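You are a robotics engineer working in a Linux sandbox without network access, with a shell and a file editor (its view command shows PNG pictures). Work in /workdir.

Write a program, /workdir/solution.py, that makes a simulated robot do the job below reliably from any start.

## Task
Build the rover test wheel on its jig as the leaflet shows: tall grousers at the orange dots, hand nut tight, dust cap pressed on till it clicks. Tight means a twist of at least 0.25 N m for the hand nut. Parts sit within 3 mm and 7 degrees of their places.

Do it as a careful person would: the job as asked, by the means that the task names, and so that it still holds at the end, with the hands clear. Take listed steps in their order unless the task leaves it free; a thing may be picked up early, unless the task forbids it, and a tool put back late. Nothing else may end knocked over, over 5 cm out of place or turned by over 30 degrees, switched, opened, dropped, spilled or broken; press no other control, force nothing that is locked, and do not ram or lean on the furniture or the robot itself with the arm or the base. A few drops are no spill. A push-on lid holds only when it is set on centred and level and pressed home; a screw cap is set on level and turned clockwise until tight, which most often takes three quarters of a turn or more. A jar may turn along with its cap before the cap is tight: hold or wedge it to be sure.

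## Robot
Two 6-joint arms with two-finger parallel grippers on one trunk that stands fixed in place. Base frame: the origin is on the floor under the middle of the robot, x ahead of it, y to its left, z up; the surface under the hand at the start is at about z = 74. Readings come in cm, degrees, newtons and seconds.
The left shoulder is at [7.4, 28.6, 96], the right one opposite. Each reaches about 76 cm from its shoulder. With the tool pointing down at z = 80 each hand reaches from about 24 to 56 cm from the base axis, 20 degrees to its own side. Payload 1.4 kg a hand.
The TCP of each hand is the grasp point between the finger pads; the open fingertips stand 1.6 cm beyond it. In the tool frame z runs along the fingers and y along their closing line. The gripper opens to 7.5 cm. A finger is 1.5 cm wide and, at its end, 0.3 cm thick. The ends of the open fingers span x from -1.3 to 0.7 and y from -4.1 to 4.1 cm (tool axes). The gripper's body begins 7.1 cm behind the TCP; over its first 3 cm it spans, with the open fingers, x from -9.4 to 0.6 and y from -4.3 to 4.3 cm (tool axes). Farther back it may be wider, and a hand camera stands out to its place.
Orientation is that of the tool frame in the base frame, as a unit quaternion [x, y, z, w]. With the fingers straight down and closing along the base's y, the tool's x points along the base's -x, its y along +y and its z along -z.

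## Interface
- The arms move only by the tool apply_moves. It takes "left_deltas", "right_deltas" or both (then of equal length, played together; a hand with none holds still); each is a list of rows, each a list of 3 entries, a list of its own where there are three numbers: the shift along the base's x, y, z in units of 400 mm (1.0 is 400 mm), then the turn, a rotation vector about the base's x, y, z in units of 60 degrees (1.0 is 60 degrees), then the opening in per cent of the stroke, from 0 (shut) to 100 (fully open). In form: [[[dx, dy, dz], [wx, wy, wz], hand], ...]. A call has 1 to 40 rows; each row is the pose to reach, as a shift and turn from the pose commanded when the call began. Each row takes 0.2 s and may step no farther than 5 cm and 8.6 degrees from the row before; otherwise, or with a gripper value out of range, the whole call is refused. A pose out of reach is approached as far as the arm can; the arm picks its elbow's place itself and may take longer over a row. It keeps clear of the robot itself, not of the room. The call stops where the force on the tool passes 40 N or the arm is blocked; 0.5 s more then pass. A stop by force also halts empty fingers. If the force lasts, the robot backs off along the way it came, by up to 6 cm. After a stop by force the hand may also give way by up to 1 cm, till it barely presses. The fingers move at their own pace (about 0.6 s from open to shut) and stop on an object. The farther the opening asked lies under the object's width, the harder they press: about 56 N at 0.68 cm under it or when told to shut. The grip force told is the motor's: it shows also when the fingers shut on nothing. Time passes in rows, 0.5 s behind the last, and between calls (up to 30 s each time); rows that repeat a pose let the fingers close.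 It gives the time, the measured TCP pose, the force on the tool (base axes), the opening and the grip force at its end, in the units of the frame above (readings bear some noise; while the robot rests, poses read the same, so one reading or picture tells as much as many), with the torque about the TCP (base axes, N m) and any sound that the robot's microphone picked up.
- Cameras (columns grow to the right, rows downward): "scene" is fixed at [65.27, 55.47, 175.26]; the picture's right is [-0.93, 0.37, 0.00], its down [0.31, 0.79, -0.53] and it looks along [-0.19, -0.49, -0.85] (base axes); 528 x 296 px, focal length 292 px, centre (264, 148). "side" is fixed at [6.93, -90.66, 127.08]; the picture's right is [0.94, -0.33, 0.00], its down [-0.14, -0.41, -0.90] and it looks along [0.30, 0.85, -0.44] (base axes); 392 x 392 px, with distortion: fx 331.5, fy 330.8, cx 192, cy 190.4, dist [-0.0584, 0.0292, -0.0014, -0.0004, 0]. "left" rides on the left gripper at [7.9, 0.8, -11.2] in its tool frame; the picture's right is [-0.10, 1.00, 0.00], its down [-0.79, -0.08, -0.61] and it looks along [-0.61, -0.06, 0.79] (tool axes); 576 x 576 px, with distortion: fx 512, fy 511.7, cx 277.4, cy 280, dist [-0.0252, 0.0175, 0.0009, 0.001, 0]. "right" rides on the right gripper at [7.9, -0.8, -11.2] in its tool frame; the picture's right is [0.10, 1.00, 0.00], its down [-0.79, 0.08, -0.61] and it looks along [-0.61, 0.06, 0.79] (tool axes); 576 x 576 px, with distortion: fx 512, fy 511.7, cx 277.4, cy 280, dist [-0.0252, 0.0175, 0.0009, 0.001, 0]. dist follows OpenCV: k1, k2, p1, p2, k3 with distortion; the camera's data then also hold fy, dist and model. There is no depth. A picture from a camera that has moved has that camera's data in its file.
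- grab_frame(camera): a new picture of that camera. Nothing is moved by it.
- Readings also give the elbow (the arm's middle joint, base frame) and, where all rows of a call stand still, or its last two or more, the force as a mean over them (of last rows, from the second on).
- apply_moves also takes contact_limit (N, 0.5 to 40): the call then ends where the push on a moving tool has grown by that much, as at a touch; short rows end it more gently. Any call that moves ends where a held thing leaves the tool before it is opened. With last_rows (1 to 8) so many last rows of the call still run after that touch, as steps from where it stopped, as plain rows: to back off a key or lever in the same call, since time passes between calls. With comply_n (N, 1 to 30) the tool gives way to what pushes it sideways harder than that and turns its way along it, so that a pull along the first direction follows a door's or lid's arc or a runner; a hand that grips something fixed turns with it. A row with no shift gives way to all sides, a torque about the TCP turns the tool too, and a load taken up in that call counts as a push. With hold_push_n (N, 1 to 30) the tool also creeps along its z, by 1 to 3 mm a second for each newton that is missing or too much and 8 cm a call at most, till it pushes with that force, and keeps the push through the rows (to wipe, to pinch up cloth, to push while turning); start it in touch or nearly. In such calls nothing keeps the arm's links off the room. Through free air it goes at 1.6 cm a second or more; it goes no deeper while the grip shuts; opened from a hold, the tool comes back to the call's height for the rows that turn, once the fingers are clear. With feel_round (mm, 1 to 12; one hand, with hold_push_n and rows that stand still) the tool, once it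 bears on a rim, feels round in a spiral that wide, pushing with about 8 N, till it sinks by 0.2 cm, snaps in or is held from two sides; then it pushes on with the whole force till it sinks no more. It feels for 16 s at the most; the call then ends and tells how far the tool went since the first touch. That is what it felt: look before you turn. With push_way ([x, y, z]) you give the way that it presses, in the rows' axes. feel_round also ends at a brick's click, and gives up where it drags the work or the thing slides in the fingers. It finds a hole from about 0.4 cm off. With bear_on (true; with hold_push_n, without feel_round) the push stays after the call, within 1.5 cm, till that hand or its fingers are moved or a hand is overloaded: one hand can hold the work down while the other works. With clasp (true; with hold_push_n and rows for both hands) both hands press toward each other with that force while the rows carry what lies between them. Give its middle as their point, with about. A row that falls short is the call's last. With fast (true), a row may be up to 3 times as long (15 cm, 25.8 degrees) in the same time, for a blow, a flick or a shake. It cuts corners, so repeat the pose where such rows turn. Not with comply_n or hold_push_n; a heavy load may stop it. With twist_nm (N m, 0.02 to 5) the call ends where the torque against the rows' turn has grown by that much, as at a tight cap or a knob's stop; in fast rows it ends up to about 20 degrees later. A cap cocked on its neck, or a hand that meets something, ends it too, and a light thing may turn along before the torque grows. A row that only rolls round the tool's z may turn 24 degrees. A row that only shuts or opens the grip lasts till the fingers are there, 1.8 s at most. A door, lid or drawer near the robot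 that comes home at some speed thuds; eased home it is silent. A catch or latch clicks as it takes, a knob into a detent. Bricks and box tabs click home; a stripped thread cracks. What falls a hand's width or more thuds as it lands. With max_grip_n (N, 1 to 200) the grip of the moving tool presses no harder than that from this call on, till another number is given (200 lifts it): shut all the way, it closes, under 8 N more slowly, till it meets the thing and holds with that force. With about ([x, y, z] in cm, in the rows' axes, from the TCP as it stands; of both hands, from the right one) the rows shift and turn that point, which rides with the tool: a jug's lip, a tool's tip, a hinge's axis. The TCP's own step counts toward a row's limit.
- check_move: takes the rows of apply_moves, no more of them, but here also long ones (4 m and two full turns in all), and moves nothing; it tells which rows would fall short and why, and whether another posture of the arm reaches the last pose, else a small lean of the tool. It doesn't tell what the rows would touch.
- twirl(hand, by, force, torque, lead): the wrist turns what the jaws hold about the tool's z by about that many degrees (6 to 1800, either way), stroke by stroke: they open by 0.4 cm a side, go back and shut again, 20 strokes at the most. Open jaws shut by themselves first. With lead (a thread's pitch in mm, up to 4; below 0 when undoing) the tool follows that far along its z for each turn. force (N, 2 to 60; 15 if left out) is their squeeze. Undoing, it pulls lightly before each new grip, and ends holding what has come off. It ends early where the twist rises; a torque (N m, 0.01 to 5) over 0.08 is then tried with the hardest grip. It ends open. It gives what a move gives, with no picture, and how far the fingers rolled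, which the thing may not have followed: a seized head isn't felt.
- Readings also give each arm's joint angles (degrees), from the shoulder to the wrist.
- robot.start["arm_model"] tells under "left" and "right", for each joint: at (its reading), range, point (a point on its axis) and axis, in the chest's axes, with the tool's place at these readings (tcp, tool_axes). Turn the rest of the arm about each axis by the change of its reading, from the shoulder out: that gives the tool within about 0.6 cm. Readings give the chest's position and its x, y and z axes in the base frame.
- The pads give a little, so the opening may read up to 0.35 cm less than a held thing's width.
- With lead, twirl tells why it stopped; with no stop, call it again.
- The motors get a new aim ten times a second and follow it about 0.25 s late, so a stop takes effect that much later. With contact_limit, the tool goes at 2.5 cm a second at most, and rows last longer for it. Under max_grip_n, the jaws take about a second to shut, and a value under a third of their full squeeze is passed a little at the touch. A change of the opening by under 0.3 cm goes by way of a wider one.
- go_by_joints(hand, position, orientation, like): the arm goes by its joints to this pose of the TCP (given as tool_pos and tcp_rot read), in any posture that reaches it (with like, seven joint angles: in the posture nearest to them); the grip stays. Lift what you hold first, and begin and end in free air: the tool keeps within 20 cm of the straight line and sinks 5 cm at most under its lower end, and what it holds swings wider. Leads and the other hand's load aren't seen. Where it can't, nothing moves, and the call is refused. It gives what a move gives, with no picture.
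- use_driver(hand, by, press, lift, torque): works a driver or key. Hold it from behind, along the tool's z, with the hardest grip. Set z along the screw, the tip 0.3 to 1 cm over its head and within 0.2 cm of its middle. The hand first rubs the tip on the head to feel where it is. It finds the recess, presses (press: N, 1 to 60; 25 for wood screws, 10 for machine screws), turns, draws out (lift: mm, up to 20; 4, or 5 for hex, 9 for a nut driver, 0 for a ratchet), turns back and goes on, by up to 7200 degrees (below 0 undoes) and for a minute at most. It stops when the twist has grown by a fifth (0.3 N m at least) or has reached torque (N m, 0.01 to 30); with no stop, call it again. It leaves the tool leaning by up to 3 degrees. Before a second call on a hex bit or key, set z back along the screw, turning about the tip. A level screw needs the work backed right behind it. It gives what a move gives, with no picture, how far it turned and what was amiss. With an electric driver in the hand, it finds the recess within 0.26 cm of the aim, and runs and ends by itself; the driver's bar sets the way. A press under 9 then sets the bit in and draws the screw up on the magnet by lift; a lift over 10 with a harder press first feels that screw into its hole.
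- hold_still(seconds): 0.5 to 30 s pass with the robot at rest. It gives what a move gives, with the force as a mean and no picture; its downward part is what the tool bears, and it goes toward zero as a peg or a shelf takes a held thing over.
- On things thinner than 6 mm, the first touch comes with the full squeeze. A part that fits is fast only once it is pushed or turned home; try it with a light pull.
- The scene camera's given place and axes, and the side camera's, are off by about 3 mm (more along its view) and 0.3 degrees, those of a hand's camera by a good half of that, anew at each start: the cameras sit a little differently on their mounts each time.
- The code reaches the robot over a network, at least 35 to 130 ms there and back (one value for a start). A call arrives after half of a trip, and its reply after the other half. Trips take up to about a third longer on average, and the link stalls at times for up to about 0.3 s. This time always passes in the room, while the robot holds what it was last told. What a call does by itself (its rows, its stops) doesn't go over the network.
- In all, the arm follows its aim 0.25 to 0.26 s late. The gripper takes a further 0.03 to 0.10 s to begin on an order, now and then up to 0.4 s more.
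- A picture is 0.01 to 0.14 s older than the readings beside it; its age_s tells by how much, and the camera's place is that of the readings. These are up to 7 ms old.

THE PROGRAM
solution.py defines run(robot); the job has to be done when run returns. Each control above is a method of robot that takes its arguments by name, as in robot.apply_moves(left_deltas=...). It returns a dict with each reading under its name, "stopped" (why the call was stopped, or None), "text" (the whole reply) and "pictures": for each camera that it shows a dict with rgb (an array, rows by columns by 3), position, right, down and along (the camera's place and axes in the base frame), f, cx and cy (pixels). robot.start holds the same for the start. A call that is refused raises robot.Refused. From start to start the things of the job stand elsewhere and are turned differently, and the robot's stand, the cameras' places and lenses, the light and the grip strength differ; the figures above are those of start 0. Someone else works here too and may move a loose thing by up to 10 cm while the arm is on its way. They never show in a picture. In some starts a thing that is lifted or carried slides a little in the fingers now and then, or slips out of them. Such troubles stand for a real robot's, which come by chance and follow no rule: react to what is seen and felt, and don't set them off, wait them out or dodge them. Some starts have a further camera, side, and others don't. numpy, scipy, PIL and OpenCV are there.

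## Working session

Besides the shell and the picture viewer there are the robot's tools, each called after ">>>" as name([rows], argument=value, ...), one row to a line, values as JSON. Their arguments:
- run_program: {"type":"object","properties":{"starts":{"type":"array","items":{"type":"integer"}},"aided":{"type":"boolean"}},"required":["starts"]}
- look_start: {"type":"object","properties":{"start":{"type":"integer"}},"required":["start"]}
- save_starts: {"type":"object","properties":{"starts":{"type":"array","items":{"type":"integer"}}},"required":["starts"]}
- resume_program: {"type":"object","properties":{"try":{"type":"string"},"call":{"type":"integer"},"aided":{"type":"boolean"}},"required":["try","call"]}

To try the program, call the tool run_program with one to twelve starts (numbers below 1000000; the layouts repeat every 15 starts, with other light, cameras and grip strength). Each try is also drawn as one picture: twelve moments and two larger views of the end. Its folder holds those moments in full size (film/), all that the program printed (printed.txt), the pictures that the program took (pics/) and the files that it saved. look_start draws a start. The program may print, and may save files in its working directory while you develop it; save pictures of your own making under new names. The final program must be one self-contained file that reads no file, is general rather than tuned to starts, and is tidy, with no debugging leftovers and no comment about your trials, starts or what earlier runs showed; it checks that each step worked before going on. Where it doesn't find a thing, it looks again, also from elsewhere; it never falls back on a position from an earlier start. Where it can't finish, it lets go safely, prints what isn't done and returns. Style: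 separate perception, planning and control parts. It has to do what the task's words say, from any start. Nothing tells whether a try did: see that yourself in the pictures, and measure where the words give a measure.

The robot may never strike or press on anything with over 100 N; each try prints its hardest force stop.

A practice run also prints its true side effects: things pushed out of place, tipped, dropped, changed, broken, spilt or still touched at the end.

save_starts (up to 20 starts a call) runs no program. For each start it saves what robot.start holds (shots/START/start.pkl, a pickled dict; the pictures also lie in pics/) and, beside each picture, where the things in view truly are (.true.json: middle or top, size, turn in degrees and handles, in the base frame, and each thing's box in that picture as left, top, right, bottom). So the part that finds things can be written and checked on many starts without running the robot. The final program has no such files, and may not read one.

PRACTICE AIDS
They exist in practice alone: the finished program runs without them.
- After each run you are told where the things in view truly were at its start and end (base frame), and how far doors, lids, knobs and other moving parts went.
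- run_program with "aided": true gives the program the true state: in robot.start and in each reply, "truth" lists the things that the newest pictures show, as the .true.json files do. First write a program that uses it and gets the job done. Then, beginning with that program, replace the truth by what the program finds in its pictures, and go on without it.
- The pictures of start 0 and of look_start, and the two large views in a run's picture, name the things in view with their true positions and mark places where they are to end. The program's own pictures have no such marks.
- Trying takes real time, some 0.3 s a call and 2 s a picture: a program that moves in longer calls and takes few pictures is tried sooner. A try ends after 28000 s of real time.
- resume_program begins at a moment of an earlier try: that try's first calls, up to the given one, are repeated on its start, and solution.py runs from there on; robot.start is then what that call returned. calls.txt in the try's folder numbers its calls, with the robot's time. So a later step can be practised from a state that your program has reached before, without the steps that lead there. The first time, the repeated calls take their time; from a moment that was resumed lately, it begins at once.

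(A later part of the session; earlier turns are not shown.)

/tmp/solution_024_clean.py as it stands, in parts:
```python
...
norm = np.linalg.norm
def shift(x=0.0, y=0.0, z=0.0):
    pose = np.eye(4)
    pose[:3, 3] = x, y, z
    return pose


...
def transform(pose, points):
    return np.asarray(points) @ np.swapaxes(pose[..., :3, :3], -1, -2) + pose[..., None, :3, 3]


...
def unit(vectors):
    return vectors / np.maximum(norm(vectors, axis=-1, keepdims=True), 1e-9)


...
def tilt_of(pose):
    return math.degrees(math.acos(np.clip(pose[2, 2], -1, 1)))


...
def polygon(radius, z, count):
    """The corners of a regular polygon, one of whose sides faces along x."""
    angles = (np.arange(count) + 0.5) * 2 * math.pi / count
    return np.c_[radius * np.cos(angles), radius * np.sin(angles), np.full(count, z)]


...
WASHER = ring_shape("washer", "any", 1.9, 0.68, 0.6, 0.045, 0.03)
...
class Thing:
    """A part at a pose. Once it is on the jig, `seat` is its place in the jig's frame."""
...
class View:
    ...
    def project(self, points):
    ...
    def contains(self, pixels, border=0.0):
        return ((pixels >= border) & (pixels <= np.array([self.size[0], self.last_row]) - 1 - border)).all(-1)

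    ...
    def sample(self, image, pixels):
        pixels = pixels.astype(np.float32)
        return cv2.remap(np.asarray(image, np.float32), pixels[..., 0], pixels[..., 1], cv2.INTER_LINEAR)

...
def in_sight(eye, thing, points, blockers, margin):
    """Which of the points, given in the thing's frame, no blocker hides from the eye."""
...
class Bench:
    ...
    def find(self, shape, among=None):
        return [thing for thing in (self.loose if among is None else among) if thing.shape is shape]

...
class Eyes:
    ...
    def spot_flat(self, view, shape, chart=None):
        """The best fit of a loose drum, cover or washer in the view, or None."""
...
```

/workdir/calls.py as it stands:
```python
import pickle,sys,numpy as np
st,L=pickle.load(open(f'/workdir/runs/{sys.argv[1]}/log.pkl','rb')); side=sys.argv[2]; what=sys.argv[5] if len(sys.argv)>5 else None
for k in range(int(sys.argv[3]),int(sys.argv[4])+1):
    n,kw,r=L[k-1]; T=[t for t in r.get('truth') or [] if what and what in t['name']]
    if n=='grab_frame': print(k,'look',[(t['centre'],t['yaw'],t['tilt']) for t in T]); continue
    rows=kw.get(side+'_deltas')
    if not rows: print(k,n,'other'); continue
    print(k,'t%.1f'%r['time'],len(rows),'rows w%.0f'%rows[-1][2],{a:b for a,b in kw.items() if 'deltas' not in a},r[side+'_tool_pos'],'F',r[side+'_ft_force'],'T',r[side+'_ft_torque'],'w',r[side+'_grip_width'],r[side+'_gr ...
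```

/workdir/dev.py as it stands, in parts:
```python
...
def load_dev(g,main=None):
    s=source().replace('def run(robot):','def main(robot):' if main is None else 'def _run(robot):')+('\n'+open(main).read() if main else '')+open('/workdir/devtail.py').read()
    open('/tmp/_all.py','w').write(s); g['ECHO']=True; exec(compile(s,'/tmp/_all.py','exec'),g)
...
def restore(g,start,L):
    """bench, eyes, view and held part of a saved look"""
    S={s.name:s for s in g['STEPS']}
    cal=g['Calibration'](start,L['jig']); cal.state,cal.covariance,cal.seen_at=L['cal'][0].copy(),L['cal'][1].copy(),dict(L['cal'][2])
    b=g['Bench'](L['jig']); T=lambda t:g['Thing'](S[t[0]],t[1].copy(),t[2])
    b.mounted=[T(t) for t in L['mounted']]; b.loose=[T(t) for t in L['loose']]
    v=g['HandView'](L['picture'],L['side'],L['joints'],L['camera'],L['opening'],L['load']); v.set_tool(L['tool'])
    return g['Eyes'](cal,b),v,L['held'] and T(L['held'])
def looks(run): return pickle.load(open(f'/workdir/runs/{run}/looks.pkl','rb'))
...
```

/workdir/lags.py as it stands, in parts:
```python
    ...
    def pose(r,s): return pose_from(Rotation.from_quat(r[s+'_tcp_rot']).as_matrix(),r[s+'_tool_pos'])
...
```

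View /workdir/runs/024_start103/film.png

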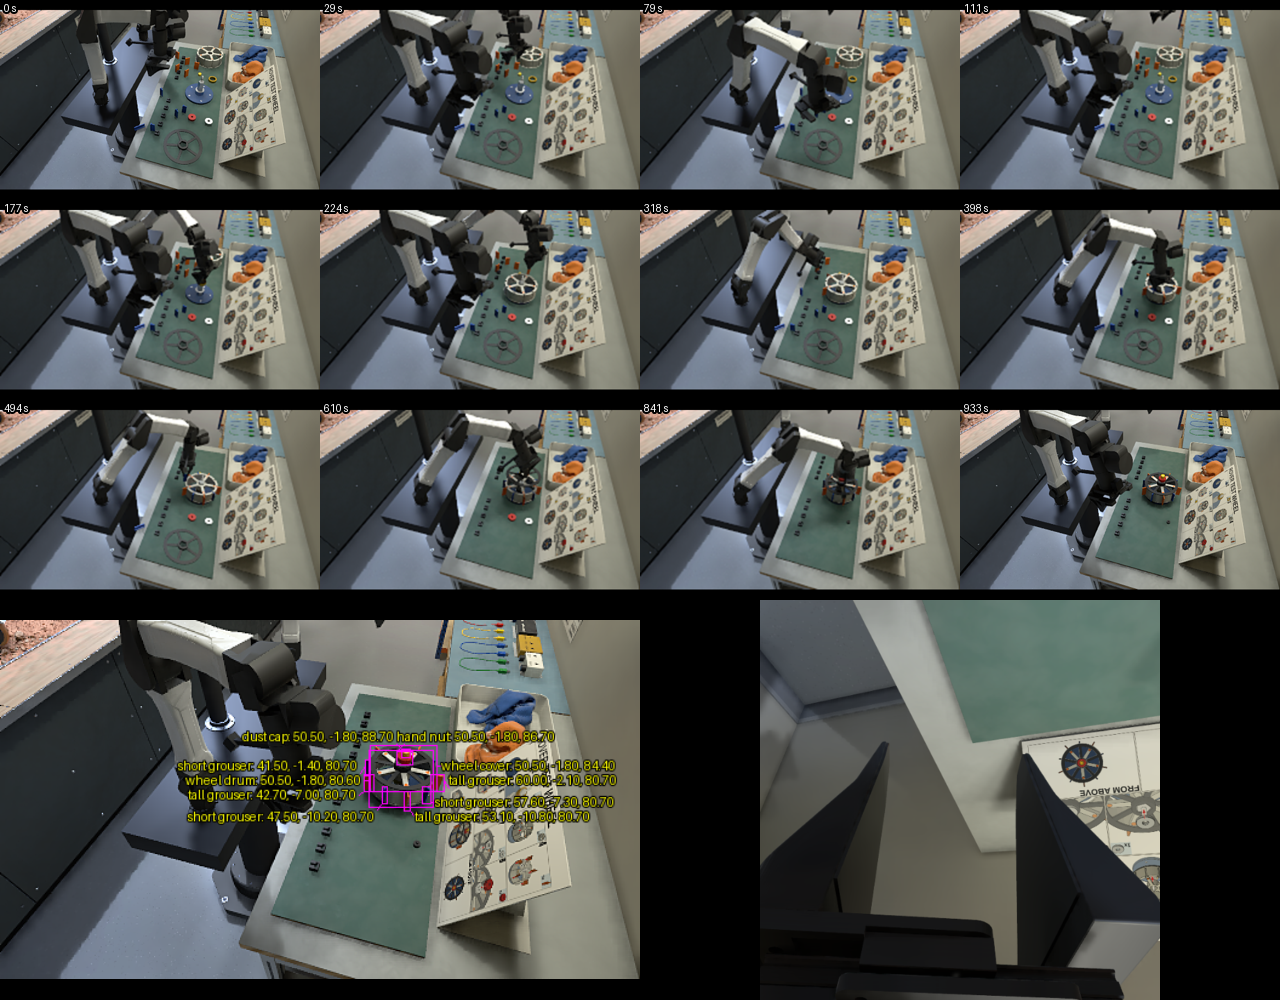

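```bash
cd /workdir; sed -n '/^\[356 /,/GIVE UP/p' runs/023_start0/notes.txt | grep -v "surprise\|holders" | cut -c1-200 | head -60; echo ------; sed -n '/^\[152 /,/^\[230 /p' runs/023_start4/notes.txt | grep -v "surprise\|holders\|snap" | cut -c1-200 | head -60
```

```text
[356 t706 cpu111] DROP washer 4 [47.81 -6.58 91.65] jig [45.44 -1.75] [([51.4, -10.8, 75.3], 0)]
[356 t706 cpu111] TROUBLE injected
[360 t711 cpu122] search [('washer', 0)]
[362 t724 cpu129] search []
[362 t724 cpu133] snap 362
[365 t744 cpu140] pick left washer [47.09 -4.1  85.73] change [-9.14 -3.65 -0.5  96.42 11.11 12.56] cost 3.99 seat
[365 t744 cpu140] TROUBLE the washer has moved
[367 t753 cpu140] snap 367
[369 t757 cpu149] TROUBLE the washer is not where it was
[373 t772 cpu160] search [('washer', 0)]
[375 t786 cpu168] search [('washer', 0)]
[377 t798 cpu177] search [('washer', 0)]
[379 t811 cpu181] search []
[379 t811 cpu181] snap 379
[381 t818 cpu184] TROUBLE the washer is not where it was
[385 t828 cpu187] search []
[385 t828 cpu187] snap 385
[387 t836 cpu190] TROUBLE the washer is not where it was
[391 t844 cpu191] search [('washer', 0)]
[393 t848 cpu195] search []
[393 t848 cpu195] snap 393
[395 t856 cpu198] TROUBLE the washer is not where it was
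[399 t864 cpu199] search []
[399 t864 cpu200] snap 399
[401 t870 cpu201] TROUBLE the washer is not where it was
[405 t876 cpu203] search []
[405 t876 cpu203] snap 405
[407 t882 cpu206] TROUBLE the washer is not where it was
[411 t890 cpu209] search []
[411 t890 cpu209] snap 411
[413 t896 cpu212] TROUBLE the washer is not where it was
[417 t905 cpu222] search [('washer', 0)]
[419 t918 cpu225] search [('washer', 0)]
[421 t925 cpu233] search []
[421 t925 cpu233] GIVE UP the washer does not get to its place
------
[152 t366 cpu82] DROP tall grouser 4 [42.09  7.81 94.02] jig [45.43 -1.75] [([44.2, 13.9, 75.5], 90)]
[152 t366 cpu82] TROUBLE injected
[157 t378 cpu88] search []
[160 t393 cpu89] pick right tall grouser [28.3  22.44 77.86] change [-0.06 -0.    0.06 -0.31 -0.05 -0.42] cost 0.81 seat
[163 t399 cpu89]  miss [ 0.31 -0.14  0.32] width 2.87 3.00
[165 t400 cpu90]   held 0.88 128.00 [-0.03  0.17 -0.13  0.79  0.43 -0.22]
[167 t406 cpu90]   held 0.97 138.00 [ 0.   -0.04  0.06 -1.07 -0.13  0.34]
[167 t406 cpu90]   wheel 0.93 148.00 20
[167 t406 cpu90]   TRUE-mine [-0.01 -0.06 -0.01] z 87.10 tilt 1 cam [-0.06  0.88 -0.48]
[167 t406 cpu90]   err [-0.07 -0.21  0.08 -1.41 -0.15  0.93]
[169 t408 cpu90]   held 0.95 136.00 [ 0.    0.01 -0.   -0.08  0.01 -0.08]
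[169 t408 cpu90]   wheel 0.92 148.00 20
[169 t408 cpu90]   TRUE-mine [ 0.03 -0.04 -0.04] z 87.00 tilt 0 cam [-0.04  0.89 -0.46]
[169 t408 cpu90]   err [-0.17 -0.08 -0.01 -0.08 -0.03 -0.08]
[170 t411 cpu90]   err [-0.03  0.06  0.08  0.28 -0.09 -0.07]
[171 t412 cpu90]  lower 4.40 [ 0.01 -0.07 -0.09 -0.07 -0.04 -0.09]
[172 t414 cpu90]  lower 2.40 [-0.04 -0.03  0.04 -0.07 -0.05 -0.09]
[175 t416 cpu90]   wheel 0.90 158.00 20
[175 t416 cpu91]   seated tall grouser (1.0, 39.0, array([ 0.06,  0.  , -0.02,  0.05,  0.95, -0.59]))
[175 t416 cpu91]  STANDING -0.02
[178 t429 cpu97] pick left tall grouser [43.89 14.03 75.51] change [-0.24  0.06  0.06  0.02  0.19  0.42] cost 1.42 stage
[181 t437 cpu97]  miss [0.29 0.09 0.73] width 0.29 3.00
[181 t437 cpu97] TROUBLE the fingers missed the tall grouser
[185 t442 cpu99] search []
[187 t457 cpu108] TROUBLE the dust cap is not where it was
[191 t468 cpu112] pick left tall grouser [45.22 12.42 75.52] change [-0.14 -0.08 -0.01  0.4   0.13  0.34] cost 1.23 stage
[194 t473 cpu112]  miss [ 0.07 -0.08  0.15] width 2.87 3.00
[196 t474 cpu113]   held 0.92 134.00 [ 0.01 -0.03  0.03 -0.5   0.09 -0.82]
[198 t478 cpu113]   held 0.90 130.00 [-0.01  0.03  0.02  0.1  -0.06 -0.32]
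[199 t482 cpu113]  set down [ 0.01  0.05 -0.07  0.03  0.21  0.12]
[204 t490 cpu115] pick left tall grouser [40.08 26.84 75.64] change [ 0.1   0.19 -0.03  0.16  0.18  0.07] cost 1.16 stage
[206 t495 cpu116] STOP stopped in row 14 (left hand): the force on the tool passed its limit at 40 N (the readings are from after the stop); the commanded pose is now the measured one []
[206 t495 cpu116] TROUBLE the left arm was stopped: stopped in row 14 (left hand): the force on the tool passed its limit at 40 N (the readings are from after the stop); the commanded pose is now the 
[210 t504 cpu120] pick left tall grouser [40.15 26.87 75.57] change [-0.03 -0.08 -0.07 -0.01 -0.16  0.03] cost 0.73 stage
[213 t510 cpu120]  miss [0.12 0.03 0.15] width 2.87 3.00
[215 t511 cpu120]   held 0.91 135.00 [ 0.01  0.05 -0.09  0.22  0.02 -0.32]
[217 t514 cpu120]   held 0.93 138.00 [ 0.    0.    0.01 -0.11 -0.15  0.18]
[218 t517 cpu121]  set down [-0.04  0.04  0.03  0.11 -0.11  0.23]
[223 t525 cpu123] pick left tall grouser [39.87 32.05 75.63] change [-0.02  0.16  0.11  0.29  0.01 -0.02] cost 1.15 stage
[225 t530 cpu124] STOP stopped in row 14 (left hand): the force on the tool passed its limit at 40 N (the readings are from after the stop); the commanded pose is now the measured one []
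[225 t530 cpu124] TROUBLE the left arm was stopped: stopped in row 14 (left hand): the force on the tool passed its limit at 40 N (the readings are from after the stop); the commanded pose is now the 
[229 t538 cpu127] pick left tall grouser [39.9  32.04 75.61] change [ 0.01 -0.02 -0.03  0.1   0.06 -0.13] cost 1.88 stage
[232 t544 cpu127]  miss [ 0.53 -0.12 -0.32] width 2.87 3.00
[234 t546 cpu127]   held 0.87 128.00 [ 0.1   0.06  0.03 -2.14  1.84  0.3 ]
[236 t552 cpu127]   held 0.84 124.00 [-0.02 -0.    0.01  0.04  0.37 -0.16]
[237 t555 cpu127]  set down [ 0.   -0.    0.48 -0.29  0.02  0.37]
[242 t565 cpu128] pick left tall grouser [40.17 27.05 77.88] change [ 0.13  0.1   0.11  0.5  -0.01  0.58] cost 1.04 seat
[245 t571 cpu129]  miss [-0.1   0.19  0.13] width 2.90 3.00
[247 t572 cpu129]   held 0.93 104.00 [-0.   -0.13 -0.01 -0.2   0.04 -0.31]
[249 t577 cpu129]   held 0.91 103.00 [-0.   -0.06 -0.05  0.24 -0.01  0.13]
[249 t577 cpu129]   wheel 0.97 168.00 20
[249 t577 cpu129]   TRUE-mine [-0.03 -0.05  0.  ] z 87.10 tilt 180 cam [-0.03 -0.69 -0.72]
[249 t577 cpu129]   err [0.11 0.12 0.08 0.32 0.12 0.9 ]
[251 t580 cpu129]   held 0.93 105.00 [-0.    0.01  0.01 -0.06 -0.05 -0.08]
[251 t580 cpu129]   wheel 0.98 164.00 20
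[251 t580 cpu129]   TRUE-mine [-0.06 -0.06 -0.01] z 87.00 tilt 179 cam [-0.04 -0.7  -0.72]
[251 t580 cpu129]   err [-0.05  0.1  -0.01 -0.09 -0.02 -0.33]
[252 t582 cpu129]   err [ 0.23  0.1  -0.2   0.3  -0.12  0.18]
[253 t585 cpu129]   err [-0.11  0.02 -0.15  0.25  0.07 -0.09]
[254 t587 cpu129]   err [-0.09 -0.05  0.05 -0.3  -0.01  0.03]
```

```bash
cd /workdir; cat looks.py sheet.py m_stress.py; cat src/d_vision.py
```

```text
import dev,sys,warnings,pickle,copy
warnings.simplefilter('ignore')
# looks.py RUN : replays the run with its own solution.py and saves the state at each picture as plain data
RUN=sys.argv[1]
ECHO=True; exec(compile(open(f'runs/{RUN}/solution.py').read(),'sol','exec')); note=lambda *a:None
rep=dev.Replay(RUN); OUT=[]; JOB=[]
init=Job.__init__
def ini(s,robot): JOB.append(s); init(s,robot)
Job.__init__=ini
pic=Link.picture; LAST={}
def picture(s,c): LAST['p']=pic(s,c); return LAST['p']
Link.picture=picture
look=Arm.look
def lk(s):
    v=look(s); b=JOB[0].bench
    th=lambda t:(t.shape.name,t.pose.copy(),t.seat)
    OUT.append(dict(k=rep.k,picture=LAST['p'],side=s.side,joints=v.joints,camera=v.camera,opening=v.opening,load=v.load,tool=v.tool,
        held=s.held and th(s.held),mounted=[th(t) for t in b.mounted],loose=[th(t) for t in b.loose],jig=b.jig.pose.copy(),
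        cal=(s.calibration.state.copy(),s.calibration.covariance.copy(),dict(s.calibration.seen_at)),truth=s.link.readings.get('truth')))
    return v
Arm.look=lk
try: main(rep)
except (dev.Done,Trouble): pass
pickle.dump((rep.start,OUT),open(f'runs/{RUN}/looks.pkl','wb')); print(RUN,len(OUT))
import sys,dev,cv2,numpy as np
run=sys.argv[1]; ks=list(map(int,sys.argv[2:]))
st,L=dev.looks(run)
ims=[]
for l in L:
    if l['k'] in ks:
        im=np.ascontiguousarray(l['picture']['rgb'][:,:,::-1]); cv2.putText(im,str(l['k']),(5,25),0,.8,(0,255,255),2); ims.append(cv2.resize(im,(480,480),interpolation=cv2.INTER_AREA))
while len(ims)%3: ims.append(ims[0]*0)
cv2.imwrite('/tmp/sheet.png',np.vstack([np.hstack(ims[i:i+3]) for i in range(0,len(ims),3)]))
CHANCE = {SPACER: 0.5, DRUM: 0.3, TALL: 0.25, SHORT: 0.25, COVER: 0.5, WASHER: 0.7, NUT: 0.7, CAP: 0.7}
def main(robot):
    job = Job(robot)
    rng = np.random.default_rng(int(abs(robot.start['left_tool_pos'][0] * 100 + robot.start['right_tool_pos'][1] * 1000)))
    follow, go, state, count = Arm.follow, Workplace.go, {}, {}
    def go2(s, arm, *a, **k):
        sh = arm.held and arm.held.shape
        state['drop'] = sh and rng.random() < CHANCE[sh] and count.get(sh, 0) < 2
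        try: go(s, arm, *a, **k)
        finally: state['drop'] = False
    def follow2(arm, rows, *a, **k):
        if not state.get('drop') or len(rows) < 13: return follow(arm, rows, *a, **k)
        sh = arm.held.shape; count[sh] = count.get(sh, 0) + 1
        n = int(rng.integers(1, max(2, int(0.7 * (len(rows) - 8))) + 1)); rows = rows[:n + 3]
        cmds = np.array([r + arm.lead(r) for r in rows])
        cmds = cmds[-38:]
        start, poses = arm.chain.forward(arm.command), arm.chain.forward(cmds)
        turns = Rotation.from_matrix(poses[:, :3, :3] @ start[:3, :3].T).as_rotvec(degrees=True)
        R = [[((p - start)[:3, 3] / 40).tolist(), (s / 60).tolist(), 0 if i < n else 100 * (arm.opening + 0.6) / STROKE] for i, (p, s) in enumerate(zip(poses, turns))]
        arm.link.call('apply_moves', **{arm.side + '_deltas': R})
        arm.command, arm.aim, arm.held, arm.asked_opening = cmds[-1], rows[-1], None, arm.opening
        arm.link.call('grab_frame', camera='scene'); p = arm.tool_at(rows[n])[:3, 3]
        T = sorted([t for t in arm.link.readings['truth'] if sh.name in t['name']], key=lambda t: norm(p[:2] - t['centre'][:2]) + 50 * (abs(t['centre'][2] - 80.7) < 0.15 and t['tilt'] < 5))[:1]
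        note('DROP', sh.name, n, p, 'jig', job.bench.jig.pose[:2, 3], [(t['centre'], t['tilt']) for t in T])
        raise Stopped('injected')
    Workplace.go, Arm.follow = go2, follow2
    job.SEARCH_VIEWS = 10
    job.survey()
    for shape in STEPS:
        try:
            job.install(shape)
        except Trouble as e:
            note('GIVE UP', e); print('GIVE UP', e)
            if shape in (SPACER, DRUM): break
            if shape is NUT: break
            job.withdraw()
        if shape is NUT and rng.random() < 2:
            job.bench.mounted.pop(); job.bench.mounted.append(Thing(NUT, job.bench.jig.pose @ STEPS[NUT][0].pose, STEPS[NUT][0].pose))
            try: job.tighten()
            except Trouble as e: note('GIVE UP', e)
    job.withdraw(); print(job.report())


# ======================================================================================
# Perception: pictures and model fitting
# ======================================================================================

# Colour contrasts that do not change with shading, as weights of red, green and blue.
CONTRASTS = {"warm": (1, -0.5, -0.5), "orange": (1, -0.5, -0.5), "red": (1, -0.5, -0.5),
             "yellow": (0.5, 0.5, -1), "blue": (-1, 0, 1), "green": (-0.5, 1, -0.5)}
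# Lowest hue, highest hue and lowest saturation of the parts' colours.
HUES = {"red": (-15, 12, 0.35), "orange": (12, 38, 0.4), "yellow": (39, 72, 0.33), "blue": (203, 240, 0.42)}


class View:
    """A picture, with the pose of its camera and the things that are known to block the sight."""

    def __init__(self, picture):
        self.image = cv2.GaussianBlur(np.asarray(picture["rgb"], np.float32), (0, 0), 0.6)
        axes = Rotation.from_matrix(np.c_[picture["right"], picture["down"], picture["along"]])
        self.pose = pose_from(axes.as_matrix(), picture["position"])
        self.focal = np.array([picture["f"], picture.get("fy", picture["f"])])
        self.centre = np.array([picture["cx"], picture["cy"]])
        self.lens = np.array(picture.get("dist", np.zeros(5)), float)
        self.size = np.array(self.image.shape[1::-1])
        self.hand, self.last_row = [], self.size[1]
        self.features = {"any": self.image / math.sqrt(3)}

    def project(self, points):
        local = transform(inv(self.pose), points)
        x, y = np.moveaxis(np.clip(local[..., :2] / np.maximum(local[..., 2:], 0.5), -3, 3), -1, 0)
        k1, k2, p1, p2, k3 = self.lens
        r = np.minimum(x * x + y * y, 1.0)
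        gain = 1 + r * (k1 + r * (k2 + r * k3))
        return np.stack([x * gain + 2 * p1 * x * y + p2 * (r + 2 * x * x),
                         y * gain + 2 * p2 * x * y + p1 * (r + 2 * y * y)], -1) * self.focal + self.centre

    def point_at(self, pixel, z):
        """Where the ray through a pixel meets the level z."""
        flat = cv2.undistortPoints(((pixel - self.centre) / self.focal).reshape(1, 1, 2), np.eye(3), self.lens)
        ray = self.pose[:3, :3] @ np.append(flat, 1)
        return self.pose[:3, 3] + ray * (z - self.pose[2, 3]) / min(ray[2], -0.01)

    def contains(self, pixels, border=0.0):
        return ((pixels >= border) & (pixels <= np.array([self.size[0], self.last_row]) - 1 - border)).all(-1)

    def feature(self, name):
        if name not in self.features:
            if name in ("bright", "dark"):
                self.features[name] = self.image.mean(2) * (1 if name == "bright" else -1)
            else:
                self.features[name] = 300 * (self.image @ np.float32(CONTRASTS[name])) / (self.image.sum(2) + 30)
        return self.features[name]

    def coloured(self, colour, strictness=1.0):
        if "hsv" not in self.features:
            self.features["hsv"] = cv2.cvtColor(self.image, cv2.COLOR_RGB2HSV)
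        hue, saturation, value = np.moveaxis(self.features["hsv"], -1, 0)
        low, high, least = HUES[colour]
        return ((hue - low) % 360 < high - low) & (saturation > least * strictness) & (value * saturation > 14 * strictness)

    def outlines(self, thing):
        return [cv2.convexHull(self.project(transform(thing.pose, solid.corners)).astype(np.float32))[:, 0]
                for solid in thing.shape.solids]

    def covered(self, things, margin=0):
        """The pixels that the things cover."""
        mask = np.zeros(self.image.shape[:2], np.uint8)
        for thing in things:
            paint(mask, self.outlines(thing))
        return cv2.dilate(mask, np.ones((2 * margin + 1,) * 2, np.uint8)) > 0

    def blocked(self, things=()):
        mask = self.covered([*self.hand, *things], 4)
        mask[self.last_row:] = True
        return mask

    def sample(self, image, pixels):
        pixels = pixels.astype(np.float32)
        return cv2.remap(np.asarray(image, np.float32), pixels[..., 0], pixels[..., 1], cv2.INTER_LINEAR)

    def find_edges(self, feature, pixels, normals, radius):
        """How far along its normal from each pixel the likeliest edge lies; NaN if there is none."""
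        steps = np.arange(-radius - 1, radius + 1.01, 0.5)
        profile = self.sample(self.feature(feature), pixels[:, None] + steps[:, None] * normals[:, None])
        slope = profile[:, :-2] - profile[:, 2:]
        slope = norm(slope, axis=2) if slope.ndim == 3 else slope
        before, here, after, steps = slope[:, :-2], slope[:, 1:-1], slope[:, 2:], steps[2:-2]
        peak = (here >= before) & (here > after) & (here > 2.5)
        score = peak * np.sqrt(np.abs(here)) * np.exp(-(steps / radius) ** 2)
        best = np.arange(len(pixels)), score.argmax(1)
        curve = np.minimum(before[best] - 2 * here[best] + after[best], -1e-6)
        return np.where(score[best] > 0, steps[best[1]] + (before[best] - after[best]) / (4 * curve), np.nan)


def paint(mask, outlines, origin=0.0):
    for outline in outlines:
        cv2.fillConvexPoly(mask, np.round((outline - origin) * 16).astype(np.int32), 1, cv2.LINE_8, 4)
    return mask


def silhouette(view, thing, spacing=3.0):
    """Points along the outline of a thing as the view sees it, in the thing's frame."""
    pixels = [view.project(transform(thing.pose, s.corners)).astype(np.float32) for s in thing.shape.solids]
    hulls = [cv2.convexHull(p, clockwise=True, returnPoints=False)[:, 0] for p in pixels]
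    points = []
    for k, (solid, hull) in enumerate(zip(thing.shape.solids, hulls)):
        ends = np.append(hull, hull[0])
        along = np.append(0, np.cumsum(norm(np.diff(pixels[k][ends], axis=0), axis=1)))
        marks = np.linspace(0, along[-1], int(np.clip(along[-1] / spacing, 12, 160)), endpoint=False) + 0.3
        side = np.minimum(np.searchsorted(along, marks), len(hull)) - 1
        share = ((marks - along[side]) / np.maximum(np.diff(along)[side], 1e-6))[:, None]
        a, b = ends[side], ends[side + 1]
        outside = np.ones(len(marks), bool)
        for other, other_hull in zip(pixels[:k] + pixels[k + 1:], hulls[:k] + hulls[k + 1:]):
            outside &= [cv2.pointPolygonTest(other[other_hull], tuple(map(float, p)), True) < -0.5
                        for p in pixels[k][a] * (1 - share) + pixels[k][b] * share]
        start, step = solid.corners[a], solid.corners[b] - solid.corners[a]
        points.append(np.c_[start + share * step, unit(step)][outside])
    return np.vstack(points)


def in_sight(eye, thing, points, blockers, margin):
    """Which of the points, given in the thing's frame, no blocker hides from the eye."""
    points = transform(thing.pose, points)
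    free = np.ones(len(points), bool)
    for blocker in blockers:
        ways, to_middle = unit(points - eye), blocker.middle - eye
        near = norm(np.cross(ways, to_middle), axis=1) < blocker.shape.radius + margin
        if near.any():
            back = inv(blocker.pose)
            free[near] &= ~blocker.shape.hides(transform(back, points[near]), transform(back, [eye])[0], margin)
    return free


def match_edges(view, thing, blockers, radius):
    """Model points that should show, the pixels where their edges were found, and the normals."""
    edges = [(feature, edge[in_sight(view.pose[:3, 3], thing, edge[:, :3], [thing], -0.03)])
             for feature, edge in thing.shape.edges]
    if thing.shape.outline:
        edges.append((thing.shape.outline, silhouette(view, thing)))
    features = np.concatenate([np.full(len(edge), feature) for feature, edge in edges])
    edge = np.vstack([edge for _, edge in edges])
    pixels = view.project(transform(thing.pose, edge[:, :3]))
    ways = unit(view.project(transform(thing.pose, edge[:, :3] + 0.02 * edge[:, 3:])) - pixels)
    normals = np.c_[-ways[:, 1], ways[:, 0]]
    shows = view.contains(pixels, radius + 2)
    shows[shows] = in_sight(view.pose[:3, 3], thing, edge[shows, :3], blockers, 0.06 + 0.02 * radius)
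    steps = np.full(len(edge), np.nan)
    for feature in np.unique(features[shows]):
        some = shows & (features == feature)
        steps[some] = view.find_edges(feature, pixels[some], normals[some], radius)
    found = pixels + steps[:, None] * normals
    tinted = np.isin(features, list(CONTRASTS)) & ~np.isnan(steps)
    if radius <= 3 and tinted.any():
        # A colour's contrast is blurred and mostly ends a little inside the part; the plain picture puts it right.
        finer = view.find_edges("any", found[tinted] + 0.5 * normals[tinted], normals[tinted], 2.5)
        found[tinted] += np.nan_to_num(finer + 0.75)[:, None] * normals[tinted]
    signed = np.isin(features, ["bright", "dark"])
    return edge[shows, :3], found[shows], normals[shows], signed[shows], shows.sum() / max(len(shows), 1)


class Fit:
    """The pose at which a shape's edges lie best on those of a picture.

    `spread` is the covariance of the first guess and `information` what the picture adds, both
    for nudges in the part's frame. `seen` is the share of its edges that should show, and
    `support` the share of those that was found.
    """

    PIXEL_NOISE, EDGE_BIAS = 0.8, 0.35

    def __init__(self, view, shape, guess, spread, others=(), radii=(8, 5, 3, 2, 2), start=None):
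        self.shape, self.pose, self.guess = shape, guess if start is None else start, guess
        self.support = self.seen = self.count = self.error = 0.0
        self.information, self.bias = np.zeros((6, 6)), 0.0
        self.prior = np.diag(np.full(7, self.EDGE_BIAS ** -2))
        self.prior[:6, :6] = inv(spread)
        for radius in radii:
            thing = Thing(shape, self.pose)
            points, found, normals, signed, self.seen = match_edges(view, thing, [*view.hand, *others], radius)
            good = ~np.isnan(found[:, 0])
            if good.sum() < 12:
                self.support = self.count = 0.0
                return
            for _ in range(3):
                errors = self.improve(view, points[good], found[good], normals[good], signed[good], radius)
            self.count = float((np.abs(errors) < 1.0).sum())
            self.support, self.error = self.count / len(points), float(np.median(np.abs(errors)))

    def improve(self, view, points, found, normals, signed, radius):
        errors = ((view.project(transform(self.pose, points)) - found) * normals).sum(1) + self.bias * signed
        relative = inv(view.pose) @ self.pose
        local = transform(relative, points)
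        pull = normals * view.focal / local[:, 2:]
        pull = np.c_[pull, -(pull * local[:, :2]).sum(1) / local[:, 2]] @ relative[:3, :3]
        rows = np.c_[pull, np.cross(points, pull) * RAD, signed]
        scale = max(0.5, radius / 4)
        weights = 1 / (1 + (errors / scale) ** 2) / max(self.PIXEL_NOISE, scale) ** 2
        normal = rows.T @ (rows * weights[:, None])
        away = np.append(offset(inv(self.guess) @ self.pose), self.bias)
        step = -np.linalg.solve(normal + self.prior, rows.T @ (errors * weights) + self.prior @ away)
        self.pose, self.bias = self.pose @ nudge(step[:6]), self.bias + step[6]
        self.information = normal[:6, :6] - np.outer(normal[6, :6], normal[6, :6]) / (normal + self.prior)[6, 6]
        return errors


def persist(view, fit, spread, others, good, swing=1.5):
    """The best of this fit and of new ones begun round about it, till one has good support."""
    random = np.random.default_rng(0)
    for _ in range(30):
        if fit.support >= good or fit.seen < 0.1:
            break
        start = fit.pose @ nudge(random.normal(0, (0.7, 0.7, 0.7, swing, swing, swing + 0.5)))
        other = Fit(view, fit.shape, fit.guess, spread, others, (14, 10, 7, 5, 3, 2, 2), start)
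        fit = max(fit, other, key=lambda option: option.count * option.support)
    return fit


def spread_of(sigmas, frame=np.eye(4)):
    """The covariance of independent nudges along the axes of a frame, given in the part's frame."""
    carry = adjoint(frame)
    return carry @ np.diag(np.square(sigmas)) @ carry.T


def level_spread(shape, pose, across, up, tilt, yaw):
    """The same for nudges along the base's axes, about the middle of the part."""
    return spread_of((across, across, up, tilt, tilt, yaw), pose_from(pose[:3, :3].T, shape.middle))


# ======================================================================================
# Perception: finding parts
# ======================================================================================

class Chart:
    """A grid of points over a rectangle of the bench."""

    def __init__(self, xs, ys, step=0.25):
        self.step, self.origin = step, np.array([xs[0], ys[0]])
        self.points = np.stack(np.meshgrid(np.arange(*xs, step), np.arange(*ys, step)), -1)

    def pixels(self, view, z):
        return view.project(np.dstack([self.points, np.full(self.points.shape[:2], z)]))

    def cell(self, position):
        return tuple(np.round((np.asarray(position)[..., :2] - self.origin) / self.step).astype(int).T[::-1])


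def plan_view(shape, yaw, step):
    """A part seen from straight above, and the band around it."""
    half = int((shape.high[X] + 1.2) / step)
    outlines = [cv2.convexHull(np.float32(transform(turn(Z, yaw), solid.corners)[:, :2] / step))[:, 0]
                for solid in shape.solids]
    inside = paint(np.zeros((2 * half + 1,) * 2, np.uint8), outlines, -half)
    if shape is WASHER:
        cv2.circle(inside, (half, half), round(0.5 / step), 0, -1)
    band = cv2.dilate(inside, cv2.getStructuringElement(cv2.MORPH_ELLIPSE, (2 * round(0.9 / step) + 1,) * 2))
    return np.float32(inside), np.float32(band - inside)


def guess_flat(view, shape, chart, floor, others=(), count=3):
    """Likely poses of a part that is known by its top face, with their scores, best first."""
    feature, top = {JIG: (view.feature("blue"), DISC_TOP), DRUM: (view.feature("bright"), DRUM_HEIGHT),
                    COVER: (-view.image[..., 1], 0.4), WASHER: (view.image[..., 0], 0.6)}[shape]
    pixels = chart.pixels(view, floor + top)
    valid = np.float32(view.sample(~view.blocked(others), pixels) > 0.99)
    values = view.sample(feature, pixels) * valid

    def total(image, template):
        return cv2.filter2D(image, -1, template, borderType=cv2.BORDER_CONSTANT)

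    yaws = np.arange(0, shape.period, 6) if shape in (DRUM, COVER) else [0.0]
    scores = []
    for yaw in yaws:
        inside, band = plan_view(shape, yaw, chart.step)
        counts = [np.maximum(total(valid, template), 1) for template in (inside, band)]
        means = [total(values, template) / n for template, n in zip((inside, band), counts)]
        scatter = sum(total(values ** 2, t) / n - m ** 2 for t, n, m in zip((inside, band), counts, means))
        share = np.minimum(counts[0] / inside.sum(), counts[1] / band.sum())
        contrast = means[0] - means[1]
        scores.append(contrast / np.sqrt(np.abs(contrast ** 2 + 2 * scatter) + 100) * np.sqrt(share) * (share > 0.3))
    best, which = np.max(scores, 0), np.argmax(scores, 0)
    guesses = []
    for _ in range(count):
        cell = np.unravel_index(best.argmax(), best.shape)
        guesses.append((float(best[cell]), shift(*chart.points[cell], floor) @ turn(Z, yaws[which[cell]])))
        best[norm(chart.points - chart.points[cell], axis=2) < 2.0] = -1
    return [guess for guess in guesses if guess[0] > 0.25]


def colour_field(view, colour, hiding, others=()):
    """1 where the colour shows, -1 where it does not, and 0 where it is faint or hidden.

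    The colour counts for nothing on the `hiding` things, and its lack for nothing on the others.
    """
    lacking = ~view.coloured(colour, 0.55) & ~view.blocked(others)
    return (np.float32(view.coloured(colour)) - lacking) * ~view.blocked(hiding)


def agreement(view, field, thing):
    """The shares of a thing's outline that show its colour and that show another."""
    outlines = view.outlines(thing)
    area = cv2.contourArea(cv2.convexHull(np.vstack(outlines)))
    mask = paint(np.zeros(field.shape, np.uint8), outlines)
    whole = view.contains(np.vstack(outlines)).all()
    if thing.shape.bore is not None:
        bore = np.float32(view.project(transform(thing.pose, thing.shape.bore)))
        mask -= mask & paint(np.zeros_like(mask), [bore])
        area -= cv2.contourArea(bore)
    values = field[mask > 0]
    area = max(len(values) if whole else area, 1)
    return (values > 0).sum() / area, (values < 0).sum() / area


def guess_coloured(view, rests, field, blob, floors, count):
    """Of parts at rest at the origin, those that cover a blob best when moved to it on one of the floors."""
    pixel = np.argwhere(blob).mean(0)[::-1]
    depth = norm(view.point_at(pixel, floors[0] + 2) - view.pose[:3, 3])
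    scale, half = min(1.0, 10 * depth / view.focal[0]), 64
    warp = np.c_[np.eye(2) * scale, half - scale * pixel]
    patch = cv2.warpAffine(np.where(blob, field, np.minimum(field, 0)), warp, (2 * half,) * 2)

    def moved(rest, floor, place):
        x, y, _ = view.point_at(place, floor + rest.middle[Z])
        return Thing(rest.shape, shift(x, y, floor) @ rest.pose)

    guesses = []
    for rest, floor in itertools.product(rests, floors):
        outlines = [(outline - pixel) * scale + half for outline in view.outlines(moved(rest, floor, pixel))]
        corner = np.floor(np.vstack(outlines).min(0))
        size = np.ceil(np.vstack(outlines).max(0) - corner).astype(int) + 1
        if size.max() < 2 * half:
            template = np.float32(paint(np.zeros(size[::-1], np.uint8), outlines, corner))
            if rest.shape is SPACER:
                template *= 0.8
            _, score, _, place = cv2.minMaxLoc(cv2.matchTemplate(patch, template, cv2.TM_CCORR))
            guesses.append((score, moved(rest, floor, pixel + (place - corner) / scale)))
    return [thing for _, thing in sorted(guesses, key=lambda guess: -guess[0])[:count]]
```

```bash
cd /workdir; (python looks.py 023_start0 2>&1 | tail -2) & (python looks.py 023_start4 2>&1 | tail -2); wait; python calls.py 023_start4 left 204 208 | cut -c1-220
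```

```text
Not done: 1 x washer not fitted.
023_start0 137
Not done: 1 x tall grouser not fitted; 1 x washer not fitted; a short grouser is not seen to sit in its place.
023_start4 137
204 look []
205 t491.6 1 rows w60 {} [35.14, 26.84, 83.06] F [-0.8, -0.4, 0.6] T [-0.02, 0.02, -0.01] w 4.47 0.0 
206 t495.1 14 rows w60 {} [38.22, 27.02, 76.71] F [-1.1, -0.4, 0.2] T [-0.07, -0.07, -0.03] w 4.47 0.1 row 14 (left hand): the force on the tool passed 
207 t495.9 1 rows w60 {} [38.22, 27.01, 76.71] F [-1.3, 0.2, -0.5] T [0.0, -0.03, 0.01] w 4.47 0.0 
208 t497.1 3 rows w60 {} [38.3, 27.05, 80.83] F [-0.4, 0.8, -5.7] T [-0.03, -0.08, -0.09] w 4.47 0.1 
```

```bash
cd /workdir; python sheet.py 023_start0 360 362 365 369 379 381 385 387 393; python - <<'EOF'
import dev,numpy as np
np.set_printoptions(precision=1,suppress=True)
st,L=dev.looks('023_start0')
for l in L:
    if 358<=l['k']<=422:
        print(l['k'],l['side'],(l['tool']@l['camera'])[:3,3],[(t[1][:3,3],round(np.degrees(np.arccos(abs(t[1][2,2]))))) for t in l['loose'] if t[0]=='washer'],[t['centre'] for t in l['truth'] or [] if 'washer' in t['name']])
EOF
```

```text
360 right [ 29.  -17.6 107.7] [] [[51.4, -10.8, 75.3]]
362 right [ 16.4 -11.  107.9] [] [[51.4, -10.8, 75.3]]
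365 left [52.6 18.4 91.3] [(array([56.4, -1. , 84.9]), 84)] [[51.4, -10.8, 75.3]]
369 left [ 36.1   4.4 101.6] [(array([47.1, -4. , 85.4]), 13)] [[51.4, -10.8, 75.3]]
373 left [ 43.2  18.6 107.5] [] [[51.4, -10.8, 75.3]]
375 left [ 20.4   6.4 107.7] [] [[51.4, -10.8, 75.3]]
377 left [ 14.9  17.1 107.5] [] [[51.4, -10.8, 75.3]]
379 left [ 13.6  44.4 107.6] [] [[51.4, -10.8, 75.3]]
381 left [27.5 22.  97.1] [(array([22.4, 25.4, 76.6]), 73)] [[51.4, -10.8, 75.3]]
385 left [ 21.4  36.4 109.7] [] [[51.4, -10.8, 75.3]]
387 left [28.9 33.  99.4] [(array([22.9, 32.2, 78.7]), 86)] [[51.4, -10.8, 75.3]]
391 left [ 19.9  24.6 109.7] [] [[51.4, -10.8, 75.3]]
393 left [ 12.9  16.9 107.6] [] [[51.4, -10.8, 75.3]]
395 left [28.1 37.8 98.8] [(array([21.6, 37.7, 78.5]), 72)] [[51.4, -10.8, 75.3]]
399 left [  5.4  46.5 107.7] [] [[51.4, -10.8, 75.3]]
401 left [26.8 38.9 98.5] [(array([21.2, 42.6, 78.2]), 61)] [[51.4, -10.8, 75.3]]
405 left [ 18.3  48.6 109.7] [] [[51.4, -10.8, 75.3]]
407 left [26.6 33.1 97.9] [(array([22.8, 30.8, 77. ]), 79)] [[51.4, -10.8, 75.3]]
411 left [ 17.6  36.3 109.6] [] [[51.4, -10.8, 75.3]]
413 left [28.5 21.5 99.2] [(array([22.5, 21.9, 78.6]), 77)] [[51.4, -10.8, 75.3]]
417 left [  5.5  15.4 107.5] [] [[51.4, -10.8, 75.3]]
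419 left [ 23.   24.2 109.6] [] [[51.4, -10.8, 75.3]]
421 left [ 18.8  27.4 109.8] [] [[51.4, -10.8, 75.3]]
```

View /tmp/sheet.png

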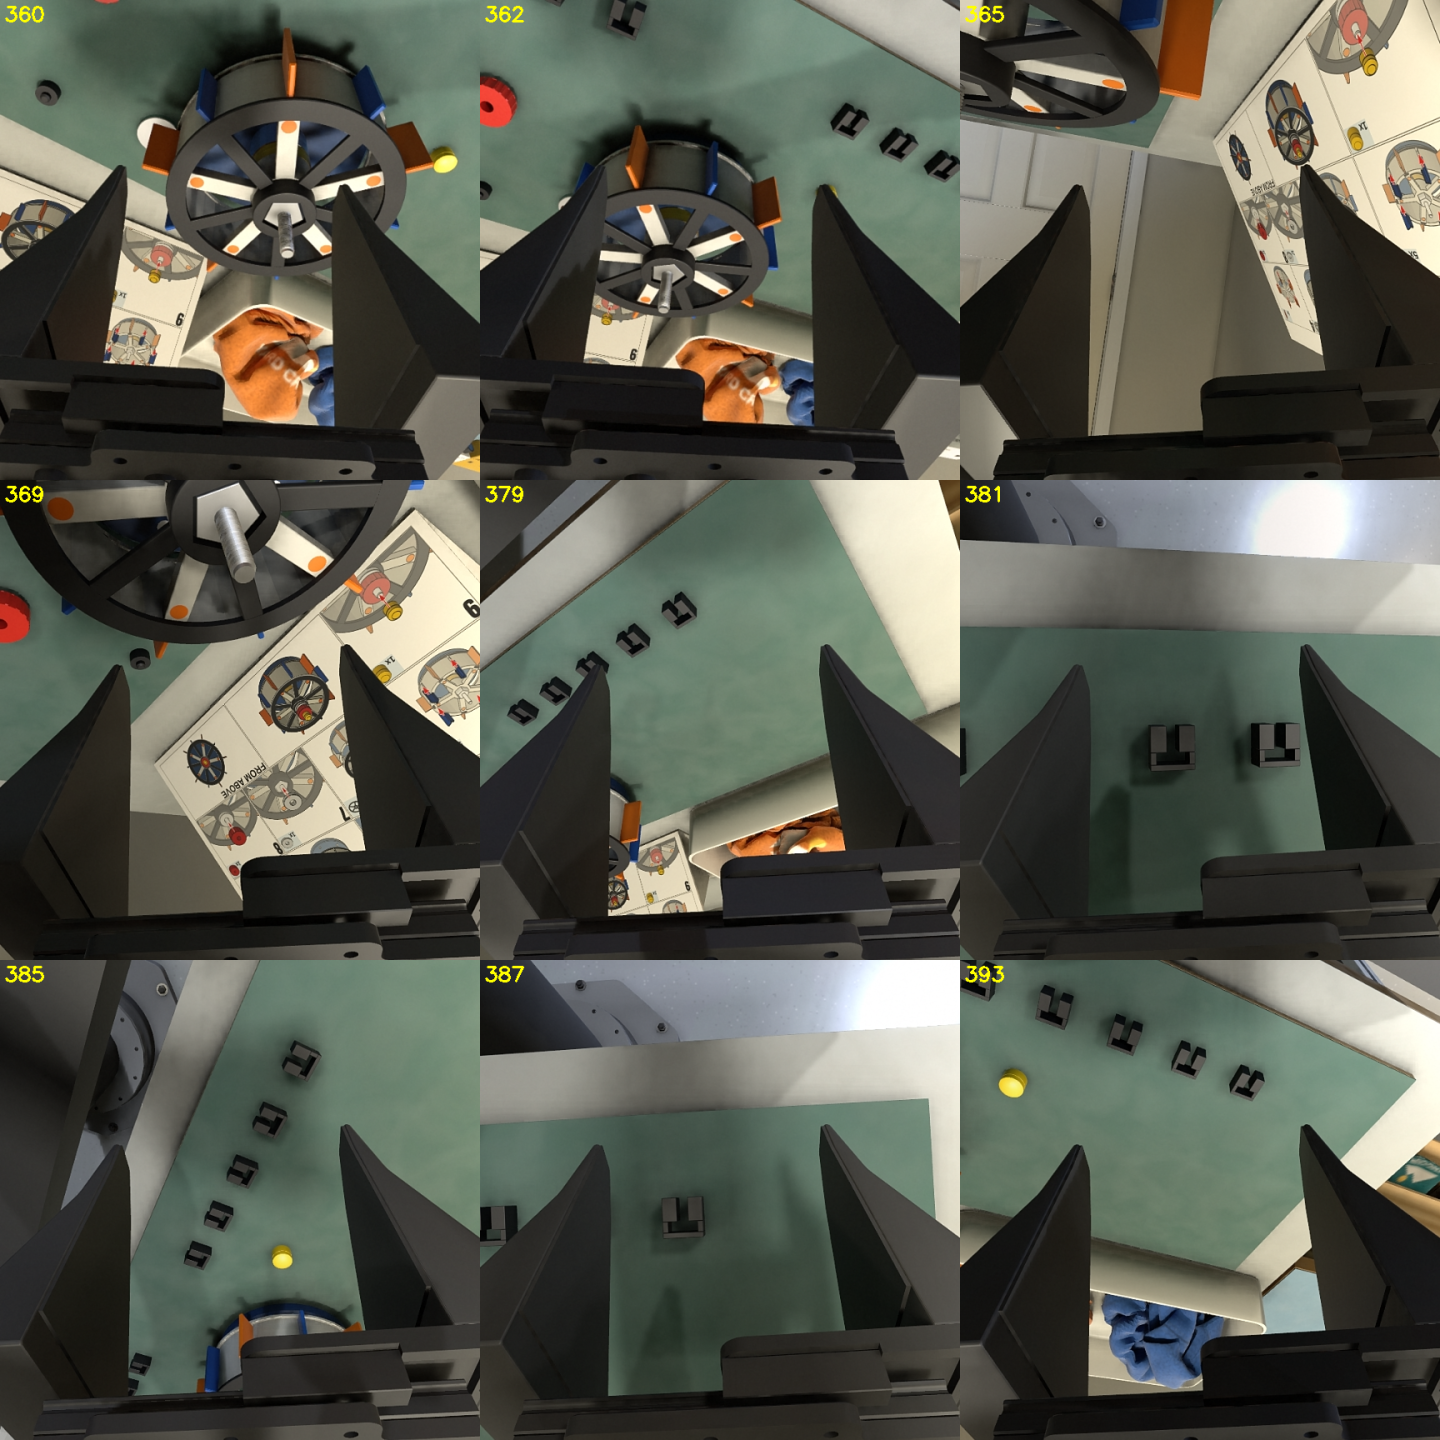

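```bash
cd /workdir; (python looks.py 023_start6 2>&1 | tail -1) & (python looks.py 023_start2 2>&1 | tail -1); wait
cat > wt.py <<'EOF'
import dev,sys,warnings,time
warnings.simplefilter('ignore')
dev.load_dev(globals()); note=lambda *a:None
run,k0,k1=sys.argv[1],int(sys.argv[2]),int(sys.argv[3])
st,L=dev.looks(run); last=None
for l in L:
    t=[t for t in l['truth'] or [] if 'washer' in t['name']]
    last=t[0] if t else last
    if not k0<=l['k']<=k1 or l['held']: continue
    eyes,v,_=dev.restore(globals(),st,l); b=eyes.bench
    if b.find(WASHER,b.mounted): continue
    b.loose=[t for t in b.loose if t.shape is not WASHER]; eyes.fallen={WASHER}
    tw=Thing(WASHER,shift(*last['centre'])@shift(z=-.3)); P=polygon(1.3,.6,24)
    vis=(v.contains(v.project(transform(tw.pose,P)))&in_sight(v.pose[:3,3],tw,P,[*v.hand,*b.things],0)).mean()
    t0=time.time(); f=eyes.spot_flat(v,WASHER); s=f'{l["k"]} vis {vis:.2f} t {time.time()-t0:.1f} '
    if f:
        face=v.sample(v.image,v.project(transform(f.pose,P))[None])[0]; ring=v.sample(v.image,v.project(transform(f.pose,polygon(2.5,.3,24)))[None])[0]
        cos=unit(v.pose[:3,3]-f.pose[:3,3])@f.pose[:3,2]
        s+=f'err {norm(Thing(WASHER,f.pose).middle-last["centre"]):.1f} sup {f.support:.2f} seen {f.seen:.2f} tilt {tilt_of(f.pose):.0f} cos {cos:.2f} face {np.median(face,0).round()} ring {np.median(ring,0).round()}'
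    if f or vis>.2: print(s)
EOF
(python wt.py 023_start0 340 422 > /tmp/a.txt) & (python wt.py 023_start4 415 455 > /tmp/b.txt; python wt.py 023_start6 490 530 >> /tmp/b.txt); wait; cat /tmp/a.txt /tmp/b.txt
```

```text
023_start2 121
023_start6 186
347 vis 0.00 t 6.2 err 21.1 sup 0.84 seen 1.00 tilt 80 cos 0.02 face [139. 130. 108.] ring [203. 190. 162.]
349 vis 1.00 t 0.2 err 0.1 sup 0.88 seen 1.00 tilt 0 cos 0.74 face [144. 137. 119.] ring [52. 65. 52.]
360 vis 0.42 t 8.2 err 10.9 sup 0.88 seen 1.00 tilt 42 cos 0.01 face [195. 183. 155.] ring [231. 217. 188.]
362 vis 0.12 t 7.5 err 15.5 sup 0.83 seen 0.84 tilt 85 cos 0.02 face [168. 158. 135.] ring [234. 220. 188.]
365 vis 0.00 t 12.6 err 13.1 sup 0.82 seen 0.91 tilt 13 cos 0.02 face [132. 131. 124.] ring [86. 96. 86.]
369 vis 0.00 t 7.9 err 13.8 sup 0.97 seen 1.00 tilt 45 cos 0.02 face [172. 163. 140.] ring [195. 185. 162.]
375 vis 0.00 t 13.8 err 13.1 sup 0.86 seen 1.00 tilt 38 cos 0.01 face [126. 119. 102.] ring [113. 109.  96.]
379 vis 0.00 t 5.6 err 46.3 sup 0.83 seen 1.00 tilt 73 cos 0.02 face [103.  98.  86.] ring [142. 141. 132.]
385 vis 0.00 t 3.4 err 52.6 sup 0.83 seen 0.96 tilt 86 cos 0.03 face [92. 99. 89.] ring [118. 117. 109.]
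393 vis 0.00 t 3.2 err 55.1 sup 0.79 seen 1.00 tilt 71 cos 0.02 face [119. 135. 116.] ring [175. 172. 158.]
399 vis 0.00 t 1.6 err 61.2 sup 0.85 seen 1.00 tilt 61 cos 0.02 face [82. 95. 82.] ring [78. 67. 50.]
405 vis 0.00 t 2.2 err 52.2 sup 0.84 seen 1.00 tilt 79 cos 0.06 face [90. 93. 81.] ring [131. 130. 121.]
411 vis 0.00 t 2.3 err 43.8 sup 0.84 seen 1.00 tilt 79 cos 0.06 face [84. 88. 76.] ring [123. 121. 113.]
421 vis 0.00 t 8.0 err 34.2 sup 0.86 seen 1.00 tilt 80 cos 0.04 face [43. 48. 40.] ring [80. 79. 74.]
415 vis 1.00 t 0.3 err 0.1 sup 0.90 seen 1.00 tilt 0 cos 0.74 face [165. 160. 145.] ring [65. 82. 69.]
426 vis 0.21 t 8.8 err 11.3 sup 0.94 seen 1.00 tilt 40 cos 0.05 face [201. 192. 170.] ring [225. 216. 194.]
428 vis 0.38 t 9.0 err 16.9 sup 0.80 seen 1.00 tilt 43 cos 0.01 face [146. 141. 125.] ring [127. 124. 112.]
432 vis 0.79 t 0.2 err 0.1 sup 0.98 seen 0.74 tilt 0 cos 0.75 face [237. 233. 219.] ring [81. 99. 87.]
434 vis 0.42 t 0.3 err 0.2 sup 1.00 seen 0.31 tilt 0 cos 0.97 face [81. 78. 73.] ring [90. 92. 82.]
445 vis 0.00 t 8.9 err 23.5 sup 0.87 seen 1.00 tilt 59 cos 0.02 face [216. 106.  30.] ring [179.  91.  14.]
448 vis 0.21 t 7.3 err 24.8 sup 0.85 seen 1.00 tilt 29 cos 0.01 face [178. 148. 134.] ring [209. 204. 179.]
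453 vis 0.00 t 5.9 err 12.8 sup 0.86 seen 1.00 tilt 47 cos 0.01 face [223. 202. 176.] ring [229. 209. 183.]
493 vis 0.00 t 8.0 err 66.2 sup 0.80 seen 1.00 tilt 21 cos 0.01 face [109. 121. 125.] ring [113. 111. 100.]
495 vis 1.00 t 0.2 err 0.2 sup 0.95 seen 1.00 tilt 0 cos 0.66 face [186. 187. 185.] ring [ 90. 115. 108.]
507 vis 1.00 t 7.4 err 0.4 sup 0.83 seen 1.00 tilt 11 cos 0.64 face [227. 244. 254.] ring [106. 116. 119.]
510 vis 1.00 t 5.9 err 0.2 sup 0.97 seen 0.92 tilt 9 cos 0.64 face [184. 185. 185.] ring [63. 65. 80.]
```

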